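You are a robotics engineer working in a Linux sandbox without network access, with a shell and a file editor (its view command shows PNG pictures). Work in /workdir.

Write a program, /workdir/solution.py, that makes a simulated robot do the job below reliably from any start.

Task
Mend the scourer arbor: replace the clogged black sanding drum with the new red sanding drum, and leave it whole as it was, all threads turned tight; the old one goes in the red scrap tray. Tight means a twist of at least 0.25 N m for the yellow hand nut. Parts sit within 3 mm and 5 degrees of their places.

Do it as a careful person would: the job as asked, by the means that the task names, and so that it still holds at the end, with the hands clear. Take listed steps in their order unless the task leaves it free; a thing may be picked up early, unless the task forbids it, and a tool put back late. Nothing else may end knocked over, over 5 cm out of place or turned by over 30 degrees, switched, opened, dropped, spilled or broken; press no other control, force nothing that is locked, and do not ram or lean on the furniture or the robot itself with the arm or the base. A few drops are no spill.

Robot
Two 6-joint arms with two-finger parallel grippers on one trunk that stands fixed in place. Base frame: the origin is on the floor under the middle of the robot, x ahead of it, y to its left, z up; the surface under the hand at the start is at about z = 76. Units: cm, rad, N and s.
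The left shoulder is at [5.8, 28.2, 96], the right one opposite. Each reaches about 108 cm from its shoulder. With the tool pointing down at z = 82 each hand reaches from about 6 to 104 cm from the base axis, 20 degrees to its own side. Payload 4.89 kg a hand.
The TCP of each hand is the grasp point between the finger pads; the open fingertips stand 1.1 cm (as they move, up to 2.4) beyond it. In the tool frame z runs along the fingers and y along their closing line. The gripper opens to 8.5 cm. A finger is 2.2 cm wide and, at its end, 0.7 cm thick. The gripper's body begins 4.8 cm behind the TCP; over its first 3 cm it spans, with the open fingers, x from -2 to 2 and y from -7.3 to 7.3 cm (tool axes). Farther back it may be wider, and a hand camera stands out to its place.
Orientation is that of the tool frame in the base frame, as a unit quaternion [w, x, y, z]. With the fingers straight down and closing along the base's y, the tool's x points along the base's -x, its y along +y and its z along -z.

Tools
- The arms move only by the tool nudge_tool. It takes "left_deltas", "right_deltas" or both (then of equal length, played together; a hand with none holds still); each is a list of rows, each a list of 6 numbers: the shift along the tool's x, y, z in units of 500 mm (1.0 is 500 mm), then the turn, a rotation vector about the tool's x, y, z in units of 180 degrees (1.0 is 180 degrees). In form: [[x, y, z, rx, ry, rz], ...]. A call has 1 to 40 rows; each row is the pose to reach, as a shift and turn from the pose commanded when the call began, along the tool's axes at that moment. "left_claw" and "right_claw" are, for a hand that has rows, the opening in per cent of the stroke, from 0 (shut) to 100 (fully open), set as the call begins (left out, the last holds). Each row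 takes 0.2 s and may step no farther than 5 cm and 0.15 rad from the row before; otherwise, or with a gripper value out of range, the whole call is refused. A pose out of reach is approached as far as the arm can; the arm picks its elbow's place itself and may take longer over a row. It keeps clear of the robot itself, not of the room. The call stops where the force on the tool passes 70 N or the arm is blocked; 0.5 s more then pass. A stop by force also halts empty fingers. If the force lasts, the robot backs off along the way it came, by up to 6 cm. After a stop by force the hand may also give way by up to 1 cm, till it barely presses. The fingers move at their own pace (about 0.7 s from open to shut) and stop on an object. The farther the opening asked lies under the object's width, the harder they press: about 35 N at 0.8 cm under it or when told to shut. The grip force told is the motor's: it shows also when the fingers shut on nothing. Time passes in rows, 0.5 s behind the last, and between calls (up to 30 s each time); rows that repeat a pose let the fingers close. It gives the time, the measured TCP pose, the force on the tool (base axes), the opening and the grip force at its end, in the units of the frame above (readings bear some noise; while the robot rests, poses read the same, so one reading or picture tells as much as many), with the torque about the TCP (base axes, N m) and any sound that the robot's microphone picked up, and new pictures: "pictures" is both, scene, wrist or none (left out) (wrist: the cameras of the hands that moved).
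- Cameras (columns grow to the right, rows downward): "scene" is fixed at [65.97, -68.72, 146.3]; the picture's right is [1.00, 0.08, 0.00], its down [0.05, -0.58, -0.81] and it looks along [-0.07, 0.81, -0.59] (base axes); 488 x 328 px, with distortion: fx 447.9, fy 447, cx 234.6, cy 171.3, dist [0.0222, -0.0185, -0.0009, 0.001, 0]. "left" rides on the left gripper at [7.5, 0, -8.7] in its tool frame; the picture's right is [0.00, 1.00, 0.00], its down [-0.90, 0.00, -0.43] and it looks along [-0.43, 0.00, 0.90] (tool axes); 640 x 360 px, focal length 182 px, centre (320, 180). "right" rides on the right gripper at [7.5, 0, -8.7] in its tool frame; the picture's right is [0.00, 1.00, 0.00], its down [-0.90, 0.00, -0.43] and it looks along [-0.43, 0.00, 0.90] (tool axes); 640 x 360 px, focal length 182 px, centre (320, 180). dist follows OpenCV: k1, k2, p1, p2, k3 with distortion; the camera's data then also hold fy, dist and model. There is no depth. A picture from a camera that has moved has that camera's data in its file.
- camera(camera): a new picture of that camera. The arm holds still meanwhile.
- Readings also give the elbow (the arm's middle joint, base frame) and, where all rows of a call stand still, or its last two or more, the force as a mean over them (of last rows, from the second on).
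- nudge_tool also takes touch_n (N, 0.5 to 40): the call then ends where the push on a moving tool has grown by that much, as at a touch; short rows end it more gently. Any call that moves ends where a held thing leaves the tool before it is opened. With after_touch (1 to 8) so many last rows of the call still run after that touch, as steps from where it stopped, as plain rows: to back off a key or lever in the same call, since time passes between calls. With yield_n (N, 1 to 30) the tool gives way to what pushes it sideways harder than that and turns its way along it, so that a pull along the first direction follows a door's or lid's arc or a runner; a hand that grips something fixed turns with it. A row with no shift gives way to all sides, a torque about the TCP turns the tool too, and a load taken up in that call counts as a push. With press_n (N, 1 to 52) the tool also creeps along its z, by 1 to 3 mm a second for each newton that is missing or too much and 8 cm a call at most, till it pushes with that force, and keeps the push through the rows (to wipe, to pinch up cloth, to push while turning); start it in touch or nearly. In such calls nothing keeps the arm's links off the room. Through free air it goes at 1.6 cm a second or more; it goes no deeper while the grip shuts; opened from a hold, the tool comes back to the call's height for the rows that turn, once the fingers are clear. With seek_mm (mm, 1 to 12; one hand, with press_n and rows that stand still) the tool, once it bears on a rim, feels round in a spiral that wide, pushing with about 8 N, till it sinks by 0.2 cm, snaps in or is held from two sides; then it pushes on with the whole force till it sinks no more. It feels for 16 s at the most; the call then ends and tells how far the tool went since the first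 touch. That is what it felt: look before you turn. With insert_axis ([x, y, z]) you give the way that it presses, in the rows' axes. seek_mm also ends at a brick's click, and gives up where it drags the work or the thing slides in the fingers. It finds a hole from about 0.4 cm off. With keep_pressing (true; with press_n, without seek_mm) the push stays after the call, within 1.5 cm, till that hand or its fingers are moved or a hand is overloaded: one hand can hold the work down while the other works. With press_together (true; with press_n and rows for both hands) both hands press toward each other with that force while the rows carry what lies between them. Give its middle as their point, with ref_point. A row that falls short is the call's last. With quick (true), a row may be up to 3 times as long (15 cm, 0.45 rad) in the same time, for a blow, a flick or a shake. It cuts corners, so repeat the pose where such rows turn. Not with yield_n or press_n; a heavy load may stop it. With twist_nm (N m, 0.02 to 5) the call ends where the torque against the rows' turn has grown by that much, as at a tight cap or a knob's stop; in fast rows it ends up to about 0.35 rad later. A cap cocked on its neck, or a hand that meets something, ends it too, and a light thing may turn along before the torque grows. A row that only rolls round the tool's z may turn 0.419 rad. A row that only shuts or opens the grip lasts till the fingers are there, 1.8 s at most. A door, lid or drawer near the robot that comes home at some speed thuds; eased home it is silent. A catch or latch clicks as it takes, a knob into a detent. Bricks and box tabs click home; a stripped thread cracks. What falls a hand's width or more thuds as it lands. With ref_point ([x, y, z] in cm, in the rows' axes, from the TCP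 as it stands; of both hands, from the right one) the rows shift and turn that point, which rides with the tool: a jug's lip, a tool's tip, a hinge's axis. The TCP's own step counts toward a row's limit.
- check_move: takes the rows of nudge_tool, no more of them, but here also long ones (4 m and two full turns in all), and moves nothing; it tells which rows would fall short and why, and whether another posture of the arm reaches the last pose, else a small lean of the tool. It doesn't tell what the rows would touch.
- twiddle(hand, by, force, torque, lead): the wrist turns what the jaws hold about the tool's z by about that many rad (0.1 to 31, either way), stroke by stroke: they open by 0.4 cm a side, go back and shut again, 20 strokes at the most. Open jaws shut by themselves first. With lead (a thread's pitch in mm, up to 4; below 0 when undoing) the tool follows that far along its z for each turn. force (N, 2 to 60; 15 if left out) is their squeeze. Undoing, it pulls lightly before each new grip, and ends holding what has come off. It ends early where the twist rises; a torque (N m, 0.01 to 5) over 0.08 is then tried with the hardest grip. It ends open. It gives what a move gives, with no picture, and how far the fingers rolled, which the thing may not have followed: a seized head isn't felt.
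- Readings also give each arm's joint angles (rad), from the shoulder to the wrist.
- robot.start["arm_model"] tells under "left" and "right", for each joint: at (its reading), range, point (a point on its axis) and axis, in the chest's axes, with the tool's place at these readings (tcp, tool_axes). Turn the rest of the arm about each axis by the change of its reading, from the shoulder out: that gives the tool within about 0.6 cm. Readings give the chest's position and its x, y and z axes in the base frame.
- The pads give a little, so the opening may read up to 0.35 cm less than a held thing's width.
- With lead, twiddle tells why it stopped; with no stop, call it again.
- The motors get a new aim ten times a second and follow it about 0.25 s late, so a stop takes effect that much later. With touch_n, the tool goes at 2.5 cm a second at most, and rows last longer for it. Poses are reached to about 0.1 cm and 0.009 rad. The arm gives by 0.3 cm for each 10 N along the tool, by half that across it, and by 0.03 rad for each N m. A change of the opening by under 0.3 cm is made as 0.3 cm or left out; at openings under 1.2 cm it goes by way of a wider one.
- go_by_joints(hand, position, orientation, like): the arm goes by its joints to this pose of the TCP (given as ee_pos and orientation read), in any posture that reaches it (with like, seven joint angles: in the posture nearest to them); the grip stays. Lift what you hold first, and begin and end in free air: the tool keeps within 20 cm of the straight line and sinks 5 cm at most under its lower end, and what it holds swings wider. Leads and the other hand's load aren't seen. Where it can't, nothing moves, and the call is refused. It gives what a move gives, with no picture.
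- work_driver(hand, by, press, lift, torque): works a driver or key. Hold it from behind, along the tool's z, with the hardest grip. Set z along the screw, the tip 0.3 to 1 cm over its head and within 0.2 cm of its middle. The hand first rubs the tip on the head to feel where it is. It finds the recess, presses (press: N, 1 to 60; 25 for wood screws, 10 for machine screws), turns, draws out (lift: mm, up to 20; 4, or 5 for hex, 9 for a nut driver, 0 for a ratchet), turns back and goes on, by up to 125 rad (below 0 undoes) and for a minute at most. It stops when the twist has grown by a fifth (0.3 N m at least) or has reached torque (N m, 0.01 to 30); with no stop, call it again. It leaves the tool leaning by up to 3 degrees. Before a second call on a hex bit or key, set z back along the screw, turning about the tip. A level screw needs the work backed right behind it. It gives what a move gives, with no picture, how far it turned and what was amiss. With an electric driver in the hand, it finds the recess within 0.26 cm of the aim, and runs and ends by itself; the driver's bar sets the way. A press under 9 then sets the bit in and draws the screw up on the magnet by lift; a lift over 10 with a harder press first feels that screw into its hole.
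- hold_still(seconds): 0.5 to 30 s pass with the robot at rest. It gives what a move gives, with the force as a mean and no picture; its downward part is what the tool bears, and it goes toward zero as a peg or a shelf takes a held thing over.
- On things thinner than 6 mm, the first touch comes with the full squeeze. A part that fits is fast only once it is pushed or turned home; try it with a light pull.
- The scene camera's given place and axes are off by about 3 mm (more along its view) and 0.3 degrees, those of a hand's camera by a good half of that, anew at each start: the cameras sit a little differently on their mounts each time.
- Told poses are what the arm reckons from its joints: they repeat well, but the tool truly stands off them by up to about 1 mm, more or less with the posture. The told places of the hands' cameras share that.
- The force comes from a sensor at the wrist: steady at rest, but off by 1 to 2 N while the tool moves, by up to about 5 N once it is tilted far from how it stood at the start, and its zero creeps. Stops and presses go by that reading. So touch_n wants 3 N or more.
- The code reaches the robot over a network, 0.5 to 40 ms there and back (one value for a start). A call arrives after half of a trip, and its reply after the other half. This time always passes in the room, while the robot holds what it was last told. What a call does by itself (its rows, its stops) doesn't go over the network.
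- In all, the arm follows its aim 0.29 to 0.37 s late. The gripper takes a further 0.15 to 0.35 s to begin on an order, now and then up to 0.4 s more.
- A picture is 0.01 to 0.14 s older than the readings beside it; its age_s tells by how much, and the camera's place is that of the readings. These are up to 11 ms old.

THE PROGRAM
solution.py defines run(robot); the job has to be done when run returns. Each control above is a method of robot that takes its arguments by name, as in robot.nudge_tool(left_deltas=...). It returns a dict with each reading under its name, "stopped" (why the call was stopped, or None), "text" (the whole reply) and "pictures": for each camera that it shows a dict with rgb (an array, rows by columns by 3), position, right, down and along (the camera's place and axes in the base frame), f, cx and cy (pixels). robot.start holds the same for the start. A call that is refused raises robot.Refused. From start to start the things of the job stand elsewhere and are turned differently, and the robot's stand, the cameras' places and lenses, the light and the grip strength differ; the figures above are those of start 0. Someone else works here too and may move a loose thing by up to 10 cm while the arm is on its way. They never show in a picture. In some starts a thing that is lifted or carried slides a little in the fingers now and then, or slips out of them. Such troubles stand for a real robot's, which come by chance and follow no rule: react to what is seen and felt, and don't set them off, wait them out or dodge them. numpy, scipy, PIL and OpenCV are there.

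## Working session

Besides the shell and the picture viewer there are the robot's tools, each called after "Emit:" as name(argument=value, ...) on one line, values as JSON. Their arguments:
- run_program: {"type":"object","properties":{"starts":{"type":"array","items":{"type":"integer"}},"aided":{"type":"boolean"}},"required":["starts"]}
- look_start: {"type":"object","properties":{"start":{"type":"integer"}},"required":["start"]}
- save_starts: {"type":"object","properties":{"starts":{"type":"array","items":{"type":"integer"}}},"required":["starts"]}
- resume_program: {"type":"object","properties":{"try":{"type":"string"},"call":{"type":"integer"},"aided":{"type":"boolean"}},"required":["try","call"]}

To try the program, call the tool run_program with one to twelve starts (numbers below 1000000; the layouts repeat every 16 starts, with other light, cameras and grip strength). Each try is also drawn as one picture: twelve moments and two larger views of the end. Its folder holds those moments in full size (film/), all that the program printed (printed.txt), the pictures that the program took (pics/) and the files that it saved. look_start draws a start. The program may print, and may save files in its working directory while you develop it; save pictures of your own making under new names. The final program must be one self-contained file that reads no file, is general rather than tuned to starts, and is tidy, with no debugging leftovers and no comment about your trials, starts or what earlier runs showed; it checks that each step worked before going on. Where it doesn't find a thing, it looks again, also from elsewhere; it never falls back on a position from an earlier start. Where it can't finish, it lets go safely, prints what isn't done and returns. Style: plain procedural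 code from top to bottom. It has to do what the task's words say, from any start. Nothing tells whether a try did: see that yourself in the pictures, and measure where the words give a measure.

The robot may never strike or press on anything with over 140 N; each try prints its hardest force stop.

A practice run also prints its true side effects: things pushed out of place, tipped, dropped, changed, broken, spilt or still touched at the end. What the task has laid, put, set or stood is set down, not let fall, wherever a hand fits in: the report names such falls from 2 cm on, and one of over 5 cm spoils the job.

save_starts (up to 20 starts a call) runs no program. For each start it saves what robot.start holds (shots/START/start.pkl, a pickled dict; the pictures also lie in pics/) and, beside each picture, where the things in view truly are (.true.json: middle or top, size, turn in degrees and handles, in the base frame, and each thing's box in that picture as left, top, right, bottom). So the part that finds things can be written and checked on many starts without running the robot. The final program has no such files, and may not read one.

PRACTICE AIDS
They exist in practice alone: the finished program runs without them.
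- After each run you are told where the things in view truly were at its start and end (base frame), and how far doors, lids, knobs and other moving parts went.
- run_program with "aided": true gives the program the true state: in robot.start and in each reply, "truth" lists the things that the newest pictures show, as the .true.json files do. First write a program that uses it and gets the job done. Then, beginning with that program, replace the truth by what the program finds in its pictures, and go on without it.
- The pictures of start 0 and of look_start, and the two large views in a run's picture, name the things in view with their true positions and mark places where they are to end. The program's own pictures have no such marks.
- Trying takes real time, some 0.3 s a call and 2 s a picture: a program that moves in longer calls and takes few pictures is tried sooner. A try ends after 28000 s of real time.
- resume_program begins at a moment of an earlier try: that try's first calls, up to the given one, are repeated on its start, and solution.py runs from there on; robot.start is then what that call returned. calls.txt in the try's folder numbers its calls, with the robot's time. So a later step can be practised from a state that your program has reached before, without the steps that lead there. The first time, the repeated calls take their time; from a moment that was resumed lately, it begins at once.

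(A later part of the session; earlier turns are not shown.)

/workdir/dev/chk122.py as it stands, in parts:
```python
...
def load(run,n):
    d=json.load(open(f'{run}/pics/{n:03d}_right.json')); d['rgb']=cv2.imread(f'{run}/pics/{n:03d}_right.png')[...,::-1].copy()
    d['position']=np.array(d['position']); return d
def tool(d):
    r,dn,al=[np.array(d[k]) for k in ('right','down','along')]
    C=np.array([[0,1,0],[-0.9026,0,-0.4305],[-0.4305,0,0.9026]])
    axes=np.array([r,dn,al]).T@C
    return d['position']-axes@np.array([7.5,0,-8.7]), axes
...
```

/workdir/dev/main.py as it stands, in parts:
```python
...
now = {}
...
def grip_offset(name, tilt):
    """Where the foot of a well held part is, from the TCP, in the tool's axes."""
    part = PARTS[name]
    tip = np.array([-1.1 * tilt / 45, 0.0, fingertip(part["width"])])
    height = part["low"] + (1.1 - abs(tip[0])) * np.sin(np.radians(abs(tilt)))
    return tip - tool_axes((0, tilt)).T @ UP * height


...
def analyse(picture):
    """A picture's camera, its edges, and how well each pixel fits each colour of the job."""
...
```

Emit:
run_program(starts=[132,133,134,135,136,137,138,139,140,141,142,143])

```text
start 132: the program ran to its end; ended at 1253 s after 436 calls; force stops 0; side effects: none; picture: runs/041_start132/film.png
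truly, at the start (base frame, cm): new red sanding drum middle [71.3, -18.3, 77.5], turned -179.0 degrees; blue sanding drum middle [71.0, 4.0, 85.0], turned -90.0 degrees; felt bob middle [71.0, 4.0, 88.4], turned -90.0 degrees; arbor flange middle [71.0, 4.0, 89.9], turned -90.0 degrees; yellow hand nut middle [71.0, 4.0, 91.3], turned -90.0 degrees; clogged black sanding drum middle [71.0, 4.0, 81.1], turned -90.0 degrees; red scrap tray top [61.0, 29.0, 76.4], turned -90.0 degrees; red scrap tray middle [61.0, 29.0, 77.5], turned -90.0 degrees
truly, at the end (base frame, cm): new red sanding drum middle [71.0, 4.0, 81.1], turned -179.0 degrees; blue sanding drum middle [71.0, 4.0, 85.0], turned -122.0 degrees; felt bob middle [71.0, 4.0, 88.4], turned -90.0 degrees; arbor flange middle [71.0, 4.0, 89.9], turned -90.0 degrees; yellow hand nut middle [71.0, 4.0, 91.3], turned -61.0 degrees; clogged black sanding drum middle [61.2, 29.3, 77.9], turned -90.0 degrees; red scrap tray top [61.0, 29.0, 76.4], turned -90.0 degrees; low carton left flap middle [101.5, -6.5, 91.4], turned to 110.0 degrees (shut 0.0, open 150.0); low carton front flap middle [91.2, -21.0, 81.9], turned to -60.0 degrees (shut 0.0, open 150.0)
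truly, parts that move: low carton left flap turns from 0 (shut) to 150 (open) degrees: 110 at the start, 110 to 110 on the way, 110 at the end; low carton front flap turns from 0 (shut) to 150 (open) degrees: -60 at the start, -60 to -60 on the way, -60 at the end; low carton right flap turns from 0 (shut) to 150 (open) degrees: 176 at the start, 176 to 176 on the way, 176 at the end; low carton back flap turns from 0 (shut) to 150 (open) degrees: 125 at the start, 125 to 125 on the way, 125 at the end
The lower spacer: it is not where it was seen. Looking again.
Done: the arbor is whole, its nut bears 0.34 N m, and the old drum is in the tray.

start 133: the program ran to its end; ended at 1010 s after 339 calls; force stops 0; side effects: none; picture: runs/041_start133/film.png
truly, at the start (base frame, cm): new red sanding drum middle [80.0, -17.2, 77.5], turned -88.0 degrees; blue sanding drum middle [76.0, -1.0, 85.0], turned -90.0 degrees; felt bob middle [76.0, -1.0, 88.4], turned -90.0 degrees; arbor flange middle [76.0, -1.0, 89.9], turned -90.0 degrees; yellow hand nut middle [76.0, -1.0, 91.3], turned -90.0 degrees; clogged black sanding drum middle [76.0, -1.0, 81.1], turned -90.0 degrees; red scrap tray top [66.0, 24.0, 76.4], turned -90.0 degrees; red scrap tray middle [66.0, 24.0, 77.5], turned -90.0 degrees
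truly, at the end (base frame, cm): new red sanding drum middle [76.0, -1.0, 81.1], turned -86.0 degrees; blue sanding drum middle [76.0, -1.0, 85.0], turned -90.0 degrees; felt bob middle [76.0, -1.0, 88.4], turned -90.0 degrees; arbor flange middle [76.0, -1.0, 89.9], turned -90.0 degrees; yellow hand nut middle [76.0, -1.0, 91.3], turned -70.0 degrees; clogged black sanding drum middle [65.8, 24.5, 77.9], turned -90.0 degrees; red scrap tray top [65.9, 24.0, 76.4], turned -90.0 degrees; low carton left flap middle [106.5, -11.5, 91.4], turned to 110.0 degrees (shut 0.0, open 150.0); low carton front flap middle [96.2, -26.0, 81.9], turned to -60.0 degrees (shut 0.0, open 150.0)
truly, parts that move: low carton front flap turns from 0 (shut) to 150 (open) degrees: -60 at the start, -60 to -60 on the way, -60 at the end; low carton left flap turns from 0 (shut) to 150 (open) degrees: 110 at the start, 110 to 110 on the way, 110 at the end; low carton right flap turns from 0 (shut) to 150 (open) degrees: 176 at the start, 176 to 176 on the way, 176 at the end; low carton back flap turns from 0 (shut) to 150 (open) degrees: 125 at the start, 125 to 125 on the way, 125 at the end
Done: the arbor is whole, its nut bears 0.42 N m, and the old drum is in the tray.

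start 134: the program ran to its end; ended at 1005 s after 354 calls; force stops 0; side effects: none; picture: runs/041_start134/film.png
truly, at the start (base frame, cm): new red sanding drum middle [49.1, -15.0, 77.5], turned -171.0 degrees; arbor spacer middle [61.0, -1.0, 83.2], turned -90.0 degrees; blue sanding drum middle [61.0, -1.0, 85.0], turned -90.0 degrees; felt bob middle [61.0, -1.0, 88.4], turned -90.0 degrees; arbor flange middle [61.0, -1.0, 89.9], turned -90.0 degrees; yellow hand nut middle [61.0, -1.0, 91.3], turned -90.0 degrees; clogged black sanding drum middle [61.0, -1.0, 81.1], turned -90.0 degrees; red scrap tray top [51.0, 24.0, 76.4], turned -90.0 degrees; low carton front flap middle [81.2, -26.0, 81.9], turned to -60.0 degrees (shut 0.0, open 150.0); low carton left flap middle [91.5, -11.5, 91.4], turned to 110.0 degrees (shut 0.0, open 150.0); red scrap tray middle [51.0, 24.0, 77.5], turned -90.0 degrees
truly, at the end (base frame, cm): new red sanding drum middle [61.0, -1.0, 81.1], turned -170.0 degrees; arbor spacer middle [61.0, -1.0, 83.2], turned -91.0 degrees; blue sanding drum middle [61.0, -1.1, 85.0], turned -90.0 degrees; felt bob middle [61.0, -1.0, 88.4], turned -90.0 degrees; arbor flange middle [61.0, -1.1, 89.9], turned -91.0 degrees; yellow hand nut middle [61.0, -1.0, 91.3], turned -63.0 degrees; clogged black sanding drum middle [50.9, 24.5, 77.9], turned -90.0 degrees; red scrap tray top [51.0, 24.0, 76.4], turned -90.0 degrees; low carton left flap middle [91.5, -11.5, 91.4], turned to 110.0 degrees (shut 0.0, open 150.0); low carton front flap middle [81.2, -26.0, 81.9], turned to -60.0 degrees (shut 0.0, open 150.0)
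truly, parts that move: low carton front flap turns from 0 (shut) to 150 (open) degrees: -60 at the start, -60 to -60 on the way, -60 at the end; low carton left flap turns from 0 (shut) to 150 (open) degrees: 110 at the start, 110 to 110 on the way, 110 at the end; low carton right flap turns from 0 (shut) to 150 (open) degrees: 176 at the start, 176 to 176 on the way, 176 at the end; low carton back flap turns from 0 (shut) to 150 (open) degrees: 125 at the start, 125 to 125 on the way, 125 at the end
Done: the arbor is whole, its nut bears 0.43 N m, and the old drum is in the tray.

start 135: the program ran to its end; ended at 1028 s after 345 calls; force stops 0; side effects: none; picture: runs/041_start135/film.png
truly, at the start (base frame, cm): new red sanding drum middle [47.8, -12.1, 77.5], turned -144.0 degrees; blue sanding drum middle [61.0, 4.0, 85.0], turned -90.0 degrees; felt bob middle [61.0, 4.0, 88.4], turned -90.0 degrees; arbor flange middle [61.0, 4.0, 89.9], turned -90.0 degrees; yellow hand nut middle [61.0, 4.0, 91.3], turned -90.0 degrees; clogged black sanding drum middle [61.0, 4.0, 81.1], turned -90.0 degrees; red scrap tray top [51.0, 29.0, 76.4], turned -90.0 degrees; red scrap tray middle [51.0, 29.0, 77.5], turned -90.0 degrees; low carton front flap middle [81.2, -21.0, 81.9], turned to -60.0 degrees (shut 0.0, open 150.0)
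truly, at the end (base frame, cm): new red sanding drum middle [61.0, 4.0, 81.1], turned -148.0 degrees; blue sanding drum middle [61.0, 4.0, 85.0], turned -89.0 degrees; felt bob middle [61.0, 4.0, 88.4], turned -85.0 degrees; arbor flange middle [61.0, 4.0, 89.9], turned -88.0 degrees; yellow hand nut middle [61.0, 4.0, 91.3], turned -51.0 degrees; clogged black sanding drum middle [51.0, 29.5, 77.9], turned -90.0 degrees; red scrap tray top [51.0, 29.0, 76.4], turned -90.0 degrees; low carton left flap middle [91.5, -6.5, 91.4], turned to 110.0 degrees (shut 0.0, open 150.0); low carton front flap middle [81.2, -21.0, 81.9], turned to -60.0 degrees (shut 0.0, open 150.0)
truly, parts that move: low carton front flap turns from 0 (shut) to 150 (open) degrees: -60 at the start, -60 to -60 on the way, -60 at the end; low carton left flap turns from 0 (shut) to 150 (open) degrees: 110 at the start, 110 to 110 on the way, 110 at the end; low carton right flap turns from 0 (shut) to 150 (open) degrees: 176 at the start, 176 to 176 on the way, 176 at the end; low carton back flap turns from 0 (shut) to 150 (open) degrees: 125 at the start, 125 to 125 on the way, 125 at the end
The flange: it slipped out of the fingers. Looking again.
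Done: the arbor is whole, its nut bears 0.50 N m, and the old drum is in the tray.

start 136: the program ran to its end; ended at 1129 s after 459 calls; force stops 0; side effects: none; picture: runs/041_start136/film.png
truly, at the start (base frame, cm): new red sanding drum middle [60.2, -5.8, 77.5], turned -180.0 degrees; blue sanding drum middle [66.0, 4.0, 85.0], turned -90.0 degrees; felt bob middle [66.0, 4.0, 88.4], turned -90.0 degrees; arbor flange middle [66.0, 4.0, 89.9], turned -90.0 degrees; yellow hand nut middle [66.0, 4.0, 91.3], turned -90.0 degrees; clogged black sanding drum middle [66.0, 4.0, 81.1], turned -90.0 degrees; red scrap tray top [56.0, 29.0, 76.4], turned -90.0 degrees; red scrap tray middle [56.0, 29.0, 77.5], turned -90.0 degrees
truly, at the end (base frame, cm): new red sanding drum middle [66.0, 4.0, 81.1], turned 180.0 degrees; arbor spacer middle [66.0, 3.9, 83.2], turned -90.0 degrees; blue sanding drum middle [66.0, 4.0, 85.0], turned -91.0 degrees; felt bob middle [66.0, 4.0, 88.4], turned -91.0 degrees; arbor flange middle [66.0, 4.0, 89.9], turned -91.0 degrees; yellow hand nut middle [66.0, 4.0, 91.3], turned -54.0 degrees; clogged black sanding drum middle [55.8, 29.3, 77.9], turned -90.0 degrees; red scrap tray top [56.0, 29.0, 76.4], turned -90.0 degrees; low carton left flap middle [96.5, -6.5, 91.4], turned to 110.0 degrees (shut 0.0, open 150.0); low carton front flap middle [86.2, -21.0, 81.9], turned to -60.0 degrees (shut 0.0, open 150.0); arbor leaflet middle [93.1, 15.2, 89.3], turned -47.0 degrees
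truly, parts that move: low carton left flap turns from 0 (shut) to 150 (open) degrees: 110 at the start, 110 to 110 on the way, 110 at the end; low carton front flap turns from 0 (shut) to 150 (open) degrees: -60 at the start, -60 to -60 on the way, -60 at the end; low carton right flap turns from 0 (shut) to 150 (open) degrees: 176 at the start, 176 to 176 on the way, 176 at the end
Done: the arbor is whole, its nut bears 0.41 N m, and the old drum is in the tray.

start 137: the program ran to its end; ended at 1021 s after 337 calls; force stops 0; side effects: none; picture: runs/041_start137/film.png
truly, at the start (base frame, cm): new red sanding drum middle [66.0, -17.2, 77.5], turned 111.0 degrees; arbor spacer middle [61.0, -1.0, 83.2], turned -90.0 degrees; blue sanding drum middle [61.0, -1.0, 85.0], turned -90.0 degrees; felt bob middle [61.0, -1.0, 88.4], turned -90.0 degrees; arbor flange middle [61.0, -1.0, 89.9], turned -90.0 degrees; yellow hand nut middle [61.0, -1.0, 91.3], turned -90.0 degrees; clogged black sanding drum middle [61.0, -1.0, 81.1], turned -90.0 degrees; red scrap tray top [51.0, 24.0, 76.4], turned -90.0 degrees; low carton front flap middle [81.2, -26.0, 81.9], turned to -60.0 degrees (shut 0.0, open 150.0); red scrap tray middle [51.0, 24.0, 77.5], turned -90.0 degrees
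truly, at the end (base frame, cm): new red sanding drum middle [61.0, -1.0, 81.1], turned 111.0 degrees; arbor spacer middle [61.0, -1.0, 83.2], turned -91.0 degrees; blue sanding drum middle [61.0, -1.0, 85.0], turned -91.0 degrees; felt bob middle [61.0, -1.0, 88.4], turned -90.0 degrees; arbor flange middle [61.0, -1.0, 89.9], turned -90.0 degrees; yellow hand nut middle [61.0, -1.0, 91.3], turned -64.0 degrees; clogged black sanding drum middle [51.0, 24.5, 77.9], turned -91.0 degrees; red scrap tray top [51.0, 24.0, 76.4], turned -90.0 degrees; low carton left flap middle [91.5, -11.5, 91.4], turned to 110.0 degrees (shut 0.0, open 150.0); low carton front flap middle [81.2, -26.0, 81.9], turned to -60.0 degrees (shut 0.0, open 150.0)
truly, parts that move: low carton front flap turns from 0 (shut) to 150 (open) degrees: -60 at the start, -60 to -60 on the way, -60 at the end; low carton left flap turns from 0 (shut) to 150 (open) degrees: 110 at the start, 110 to 110 on the way, 110 at the end; low carton right flap turns from 0 (shut) to 150 (open) degrees: 176 at the start, 176 to 176 on the way, 176 at the end; low carton back flap turns from 0 (shut) to 150 (open) degrees: 125 at the start, 125 to 125 on the way, 125 at the end
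Done: the arbor is whole, its nut bears 0.43 N m, and the old drum is in the tray.

start 138: the program ran to its end; ended at 1062 s after 368 calls; force stops 0; side effects: none; picture: runs/041_start138/film.png
truly, at the start (base frame, cm): new red sanding drum middle [60.8, -23.7, 77.5], turned -155.0 degrees; blue sanding drum middle [66.0, -1.0, 85.0], turned -90.0 degrees; felt bob middle [66.0, -1.0, 88.4], turned -90.0 degrees; arbor flange middle [66.0, -1.0, 89.9], turned -90.0 degrees; yellow hand nut middle [66.0, -1.0, 91.3], turned -90.0 degrees; clogged black sanding drum middle [66.0, -1.0, 81.1], turned -90.0 degrees; red scrap tray top [56.0, 24.0, 76.4], turned -90.0 degrees; red scrap tray middle [56.0, 24.0, 77.5], turned -90.0 degrees
truly, at the end (base frame, cm): new red sanding drum middle [66.0, -1.0, 81.1], turned -156.0 degrees; blue sanding drum middle [66.0, -1.0, 85.0], turned -91.0 degrees; felt bob middle [66.0, -1.0, 88.4], turned -90.0 degrees; arbor flange middle [66.0, -1.1, 89.9], turned -89.0 degrees; yellow hand nut middle [66.0, -1.0, 91.3], turned -39.0 degrees; clogged black sanding drum middle [56.1, 24.5, 77.9], turned -91.0 degrees; red scrap tray top [56.0, 24.0, 76.4], turned -90.0 degrees; low carton left flap middle [96.5, -11.5, 91.4], turned to 110.0 degrees (shut 0.0, open 150.0); low carton front flap middle [86.2, -26.0, 81.9], turned to -60.0 degrees (shut 0.0, open 150.0); arbor leaflet middle [92.9, 11.5, 89.3], turned -46.0 degrees
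truly, parts that move: low carton front flap turns from 0 (shut) to 150 (open) degrees: -60 at the start, -60 to -60 on the way, -60 at the end; low carton left flap turns from 0 (shut) to 150 (open) degrees: 110 at the start, 110 to 110 on the way, 110 at the end; low carton right flap turns from 0 (shut) to 150 (open) degrees: 176 at the start, 176 to 176 on the way, 176 at the end; low carton back flap turns from 0 (shut) to 150 (open) degrees: 125 at the start, 125 to 125 on the way, 125 at the end
Done: the arbor is whole, its nut bears 0.37 N m, and the old drum is in the tray.

start 139: the program ran to its end; ended at 1066 s after 367 calls; force stops 0; side effects: none; picture: runs/041_start139/film.png
truly, at the start (base frame, cm): new red sanding drum middle [46.0, -23.6, 77.5], turned 18.0 degrees; blue sanding drum middle [56.0, -1.0, 85.0], turned -90.0 degrees; felt bob middle [56.0, -1.0, 88.4], turned -90.0 degrees; arbor flange middle [56.0, -1.0, 89.9], turned -90.0 degrees; yellow hand nut middle [56.0, -1.0, 91.3], turned -90.0 degrees; clogged black sanding drum middle [56.0, -1.0, 81.1], turned -90.0 degrees; red scrap tray top [46.0, 24.0, 76.4], turned -90.0 degrees; low carton front flap middle [76.2, -26.0, 81.9], turned to -60.0 degrees (shut 0.0, open 150.0); low carton right flap middle [86.5, -44.5, 86.2], turned to 176.0 degrees (shut 0.0, open 150.0); low carton left flap middle [86.5, -11.5, 91.4], turned to 110.0 degrees (shut 0.0, open 150.0); red scrap tray middle [46.0, 24.0, 77.5], turned -90.0 degrees; tipped sole middle [49.7, -64.2, 86.7], turned -34.0 degrees
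truly, at the end (base frame, cm): new red sanding drum middle [56.0, -1.0, 81.1], turned 17.0 degrees; blue sanding drum middle [56.0, -1.0, 85.0], turned -90.0 degrees; felt bob middle [56.0, -1.0, 88.4], turned -91.0 degrees; arbor flange middle [56.0, -1.0, 89.9], turned -90.0 degrees; yellow hand nut middle [56.0, -1.0, 91.3], turned -96.0 degrees; clogged black sanding drum middle [46.0, 24.5, 77.9], turned -90.0 degrees; red scrap tray top [46.0, 24.0, 76.4], turned -90.0 degrees; low carton left flap middle [86.5, -11.5, 91.4], turned to 110.0 degrees (shut 0.0, open 150.0); low carton front flap middle [76.2, -26.0, 81.9], turned to -60.0 degrees (shut 0.0, open 150.0)
truly, parts that move: low carton front flap turns from 0 (shut) to 150 (open) degrees: -60 at the start, -60 to -60 on the way, -60 at the end; low carton right flap turns from 0 (shut) to 150 (open) degrees: 176 at the start, 176 to 176 on the way, 176 at the end; low carton left flap turns from 0 (shut) to 150 (open) degrees: 110 at the start, 110 to 110 on the way, 110 at the end; low carton back flap turns from 0 (shut) to 150 (open) degrees: 125 at the start, 125 to 125 on the way, 125 at the end
The felt bob: it binds on the rod. Looking again.
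Done: the arbor is whole, its nut bears 0.64 N m, and the old drum is in the tray.

start 140: the program ran to its end; ended at 1410 s after 518 calls; force stops 0; side effects: none; picture: runs/041_start140/film.png
truly, at the start (base frame, cm): new red sanding drum middle [65.8, -25.3, 77.5], turned 100.0 degrees; blue sanding drum middle [71.0, 4.0, 85.0], turned -90.0 degrees; felt bob middle [71.0, 4.0, 88.4], turned -90.0 degrees; arbor flange middle [71.0, 4.0, 89.9], turned -90.0 degrees; yellow hand nut middle [71.0, 4.0, 91.3], turned -90.0 degrees; clogged black sanding drum middle [71.0, 4.0, 81.1], turned -90.0 degrees; red scrap tray top [61.0, 29.0, 76.4], turned -90.0 degrees; red scrap tray middle [61.0, 29.0, 77.5], turned -90.0 degrees; tipped sole middle [64.7, -59.2, 86.7], turned -34.0 degrees; tipped sole middle [56.0, -63.4, 93.7], turned 129.0 degrees; tipped sole middle [55.6, -56.8, 83.4], turned 13.0 degrees
truly, at the end (base frame, cm): new red sanding drum middle [71.0, 4.0, 81.1], turned 73.0 degrees; blue sanding drum middle [71.0, 4.0, 85.0], turned -124.0 degrees; felt bob middle [71.0, 3.9, 88.4], turned -78.0 degrees; arbor flange middle [71.0, 4.0, 89.9], turned -91.0 degrees; yellow hand nut middle [71.0, 4.0, 91.3], turned -63.0 degrees; clogged black sanding drum middle [61.0, 30.4, 77.9], turned -90.0 degrees; red scrap tray top [60.7, 29.3, 76.4], turned -91.0 degrees; low carton left flap middle [101.5, -6.5, 91.4], turned to 110.0 degrees (shut 0.0, open 150.0); low carton front flap middle [91.2, -21.0, 81.9], turned to -60.0 degrees (shut 0.0, open 150.0)
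truly, parts that move: low carton left flap turns from 0 (shut) to 150 (open) degrees: 110 at the start, 110 to 110 on the way, 110 at the end; low carton front flap turns from 0 (shut) to 150 (open) degrees: -60 at the start, -60 to -60 on the way, -60 at the end; low carton right flap turns from 0 (shut) to 150 (open) degrees: 176 at the start, 176 to 176 on the way, 176 at the end; low carton back flap turns from 0 (shut) to 150 (open) degrees: 125 at the start, 125 to 125 on the way, 125 at the end
The blue drum: it slipped out of the fingers. Looking again.
The blue drum: the fingers met something on the way down. Looking again.
Done: the arbor is whole, its nut bears 0.43 N m, and the old drum is in the tray.

start 141: the program ran to its end; ended at 1108 s after 377 calls; force stops 0; side effects: none; picture: runs/041_start141/film.png
truly, at the start (base frame, cm): new red sanding drum middle [62.7, -26.1, 77.5], turned -79.0 degrees; arbor spacer middle [56.0, -1.0, 83.2], turned -90.0 degrees; blue sanding drum middle [56.0, -1.0, 85.0], turned -90.0 degrees; felt bob middle [56.0, -1.0, 88.4], turned -90.0 degrees; arbor flange middle [56.0, -1.0, 89.9], turned -90.0 degrees; yellow hand nut middle [56.0, -1.0, 91.3], turned -90.0 degrees; clogged black sanding drum middle [56.0, -1.0, 81.1], turned -90.0 degrees; red scrap tray top [46.0, 24.0, 76.4], turned -90.0 degrees; low carton front flap middle [76.2, -26.0, 81.9], turned to -60.0 degrees (shut 0.0, open 150.0); low carton left flap middle [86.5, -11.5, 91.4], turned to 110.0 degrees (shut 0.0, open 150.0); red scrap tray middle [46.0, 24.0, 77.5], turned -90.0 degrees
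truly, at the end (base frame, cm): new red sanding drum middle [56.0, -1.0, 81.1], turned -169.0 degrees; arbor spacer middle [56.0, -1.0, 83.2], turned -91.0 degrees; blue sanding drum middle [56.0, -1.0, 85.0], turned -90.0 degrees; felt bob middle [56.0, -1.0, 88.4], turned -81.0 degrees; arbor flange middle [56.0, -1.0, 89.9], turned -90.0 degrees; yellow hand nut middle [56.0, -1.0, 91.3], turned -53.0 degrees; clogged black sanding drum middle [46.3, 24.5, 77.9], turned -90.0 degrees; red scrap tray top [46.1, 24.0, 76.4], turned -90.0 degrees; low carton left flap middle [86.5, -11.5, 91.4], turned to 110.0 degrees (shut 0.0, open 150.0); low carton front flap middle [76.2, -26.0, 81.9], turned to -60.0 degrees (shut 0.0, open 150.0)
truly, parts that move: low carton front flap turns from 0 (shut) to 150 (open) degrees: -60 at the start, -60 to -60 on the way, -60 at the end; low carton left flap turns from 0 (shut) to 150 (open) degrees: 110 at the start, 110 to 110 on the way, 110 at the end; low carton right flap turns from 0 (shut) to 150 (open) degrees: 176 at the start, 176 to 176 on the way, 176 at the end; low carton back flap turns from 0 (shut) to 150 (open) degrees: 125 at the start, 125 to 125 on the way, 125 at the end
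The new drum: the fingers did not close on it. Looking again.
Done: the arbor is whole, its nut bears 0.56 N m, and the old drum is in the tray.

start 142: the program ran to its end; ended at 1151 s after 423 calls; force stops 0; side effects: none; picture: runs/041_start142/film.png
truly, at the start (base frame, cm): new red sanding drum middle [44.3, -17.0, 77.5], turned 145.0 degrees; blue sanding drum middle [46.0, -1.0, 85.0], turned -90.0 degrees; felt bob middle [46.0, -1.0, 88.4], turned -90.0 degrees; arbor flange middle [46.0, -1.0, 89.9], turned -90.0 degrees; yellow hand nut middle [46.0, -1.0, 91.3], turned -90.0 degrees; clogged black sanding drum middle [46.0, -1.0, 81.1], turned -90.0 degrees; red scrap tray top [36.0, 24.0, 76.4], turned -90.0 degrees; low carton left flap middle [76.5, -11.5, 91.4], turned to 110.0 degrees (shut 0.0, open 150.0); low carton front flap middle [66.2, -26.0, 81.9], turned to -60.0 degrees (shut 0.0, open 150.0); arbor leaflet middle [74.7, 11.2, 89.3], turned -55.0 degrees; low carton right flap middle [76.5, -44.5, 86.2], turned to 176.0 degrees (shut 0.0, open 150.0); low carton middle [76.5, -26.0, 80.7], turned -90.0 degrees; low carton back flap middle [92.0, -26.0, 89.4], turned to 125.0 degrees (shut 0.0, open 150.0); red scrap tray middle [36.0, 24.0, 77.5], turned -90.0 degrees
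truly, at the end (base frame, cm): new red sanding drum middle [46.0, -1.0, 81.1], turned 161.0 degrees; blue sanding drum middle [46.0, -1.0, 85.0], turned -91.0 degrees; felt bob middle [46.0, -1.0, 88.4], turned -90.0 degrees; arbor flange middle [46.0, -1.0, 89.9], turned -90.0 degrees; yellow hand nut middle [46.0, -1.0, 91.3], turned -48.0 degrees; clogged black sanding drum middle [36.1, 24.4, 77.9], turned -94.0 degrees; red scrap tray top [36.0, 24.0, 76.4], turned -90.0 degrees; low carton left flap middle [76.5, -11.5, 91.4], turned to 110.0 degrees (shut 0.0, open 150.0); low carton front flap middle [66.2, -26.0, 81.9], turned to -60.0 degrees (shut 0.0, open 150.0)
truly, parts that move: low carton left flap turns from 0 (shut) to 150 (open) degrees: 110 at the start, 110 to 110 on the way, 110 at the end; low carton front flap turns from 0 (shut) to 150 (open) degrees: -60 at the start, -60 to -60 on the way, -60 at the end; low carton right flap turns from 0 (shut) to 150 (open) degrees: 176 at the start, 176 to 176 on the way, 176 at the end; low carton back flap turns from 0 (shut) to 150 (open) degrees: 125 at the start, 125 to 125 on the way, 125 at the end
The felt bob: it sits badly in the fingers. Looking again.
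Done: the arbor is whole, its nut bears 0.39 N m, and the old drum is in the tray.

start 143: the program ran to its end; ended at 1030 s after 351 calls; force stops 0; side effects: none; picture: runs/041_start143/film.png
truly, at the start (base frame, cm): new red sanding drum middle [50.0, -13.5, 77.5], turned 140.0 degrees; arbor spacer middle [61.0, -1.0, 83.2], turned -90.0 degrees; blue sanding drum middle [61.0, -1.0, 85.0], turned -90.0 degrees; felt bob middle [61.0, -1.0, 88.4], turned -90.0 degrees; arbor flange middle [61.0, -1.0, 89.9], turned -90.0 degrees; yellow hand nut middle [61.0, -1.0, 91.3], turned -90.0 degrees; clogged black sanding drum middle [61.0, -1.0, 81.1], turned -90.0 degrees; red scrap tray top [51.0, 24.0, 76.4], turned -90.0 degrees; red scrap tray middle [51.0, 24.0, 77.5], turned -90.0 degrees; low carton front flap middle [81.2, -26.0, 81.9], turned to -60.0 degrees (shut 0.0, open 150.0)
truly, at the end (base frame, cm): new red sanding drum middle [61.0, -1.0, 81.1], turned 139.0 degrees; arbor spacer middle [61.0, -1.0, 83.2], turned -92.0 degrees; blue sanding drum middle [61.0, -1.0, 85.0], turned -90.0 degrees; felt bob middle [61.0, -1.0, 88.4], turned -91.0 degrees; arbor flange middle [61.0, -1.0, 89.9], turned -90.0 degrees; yellow hand nut middle [61.0, -1.0, 91.3], turned -63.0 degrees; clogged black sanding drum middle [51.1, 24.5, 77.9], turned -90.0 degrees; red scrap tray top [51.0, 24.0, 76.4], turned -90.0 degrees; low carton left flap middle [91.5, -11.5, 91.4], turned to 110.0 degrees (shut 0.0, open 150.0); low carton front flap middle [81.2, -26.0, 81.9], turned to -60.0 degrees (shut 0.0, open 150.0)
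truly, parts that move: low carton front flap turns from 0 (shut) to 150 (open) degrees: -60 at the start, -60 to -60 on the way, -60 at the end; low carton left flap turns from 0 (shut) to 150 (open) degrees: 110 at the start, 110 to 110 on the way, 110 at the end; low carton right flap turns from 0 (shut) to 150 (open) degrees: 176 at the start, 176 to 176 on the way, 176 at the end; low carton back flap turns from 0 (shut) to 150 (open) degrees: 125 at the start, 125 to 125 on the way, 125 at the end
Done: the arbor is whole, its nut bears 0.50 N m, and the old drum is in the tray.
```

View /workdir/runs/041_start140/film.png

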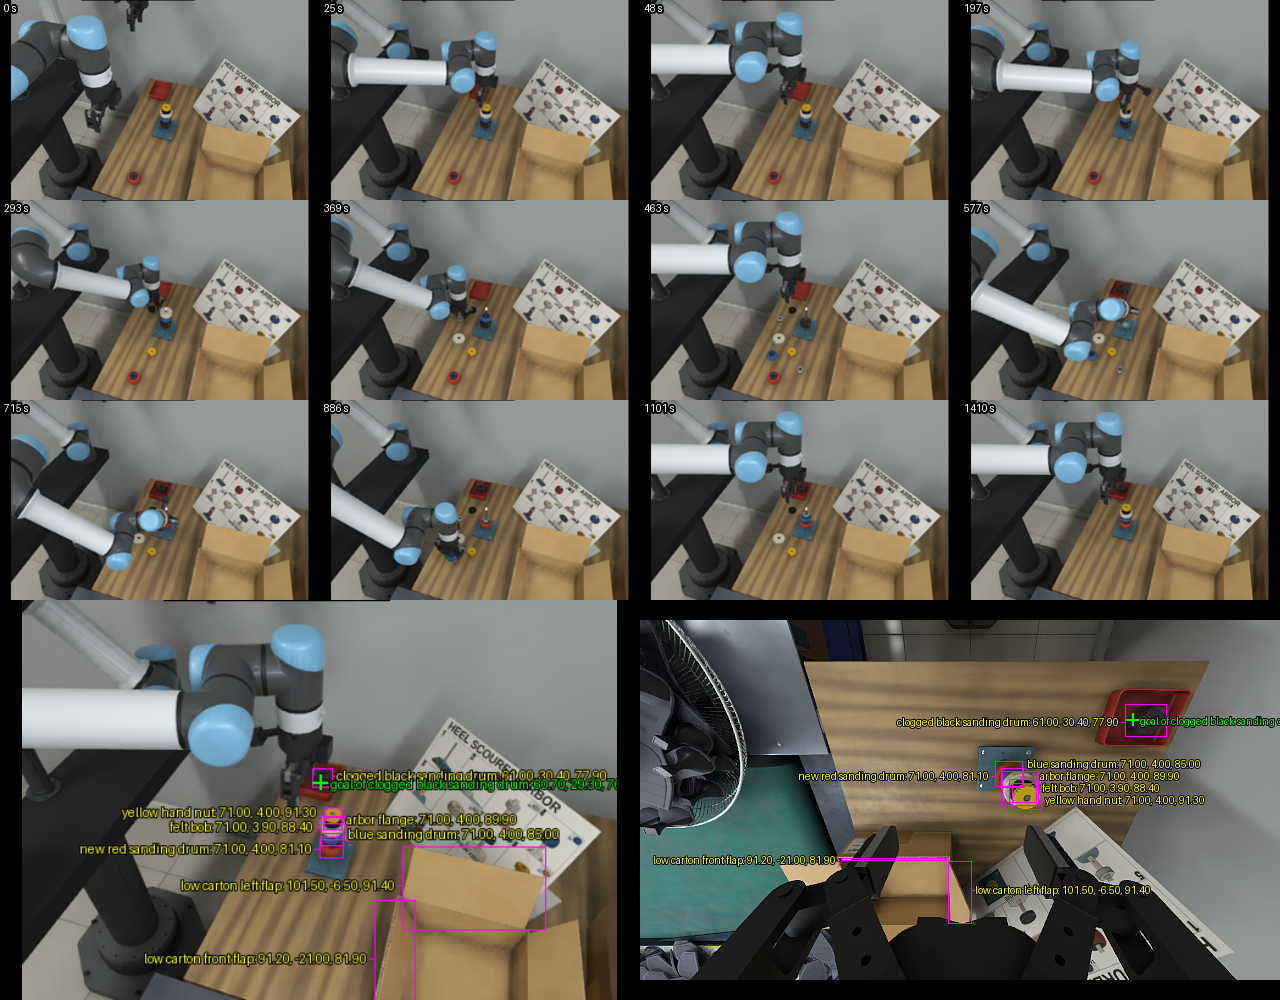

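```bash
cd /workdir && python3 - <<'E'
import sys,glob,os,numpy as np,cv2
sys.path.insert(0,'dev'); import main as M
from chk122 import load,tool
np.set_printoptions(precision=2, suppress=True, linewidth=200)
M.now.update(wood=M.WOOD,hand='right',mount=np.zeros(6)); run='runs/041_start142'; ims=[]
fs=sorted(glob.glob(run+'/pics/*_right.json'))
for f in fs[len(fs)*2//3:]:
    n=int(os.path.basename(f)[:3]); d=load(run,n); tcp,ax=tool(d)
    if tcp[2]>84 or ax[2,2]>-0.99: continue
    v=M.analyse(d); exp=tcp+ax@M.grip_offset('felt bob',0)
    im=cv2.resize(d['rgb'][90:270,230:410],None,fx=1.4,fy=1.4,interpolation=cv2.INTER_CUBIC)
    cv2.putText(im,f'{n} z{tcp[2]-76:.1f}',(4,16),0,0.55,(0,255,0),2); ims.append(im)
ims=ims[:15]
while len(ims)%5: ims.append(np.zeros_like(ims[0]))
cv2.imwrite('pics/m.png',np.vstack([np.hstack(ims[i:i+5]) for i in range(0,len(ims),5)])[...,::-1])
E
```

```text
(no output)
```

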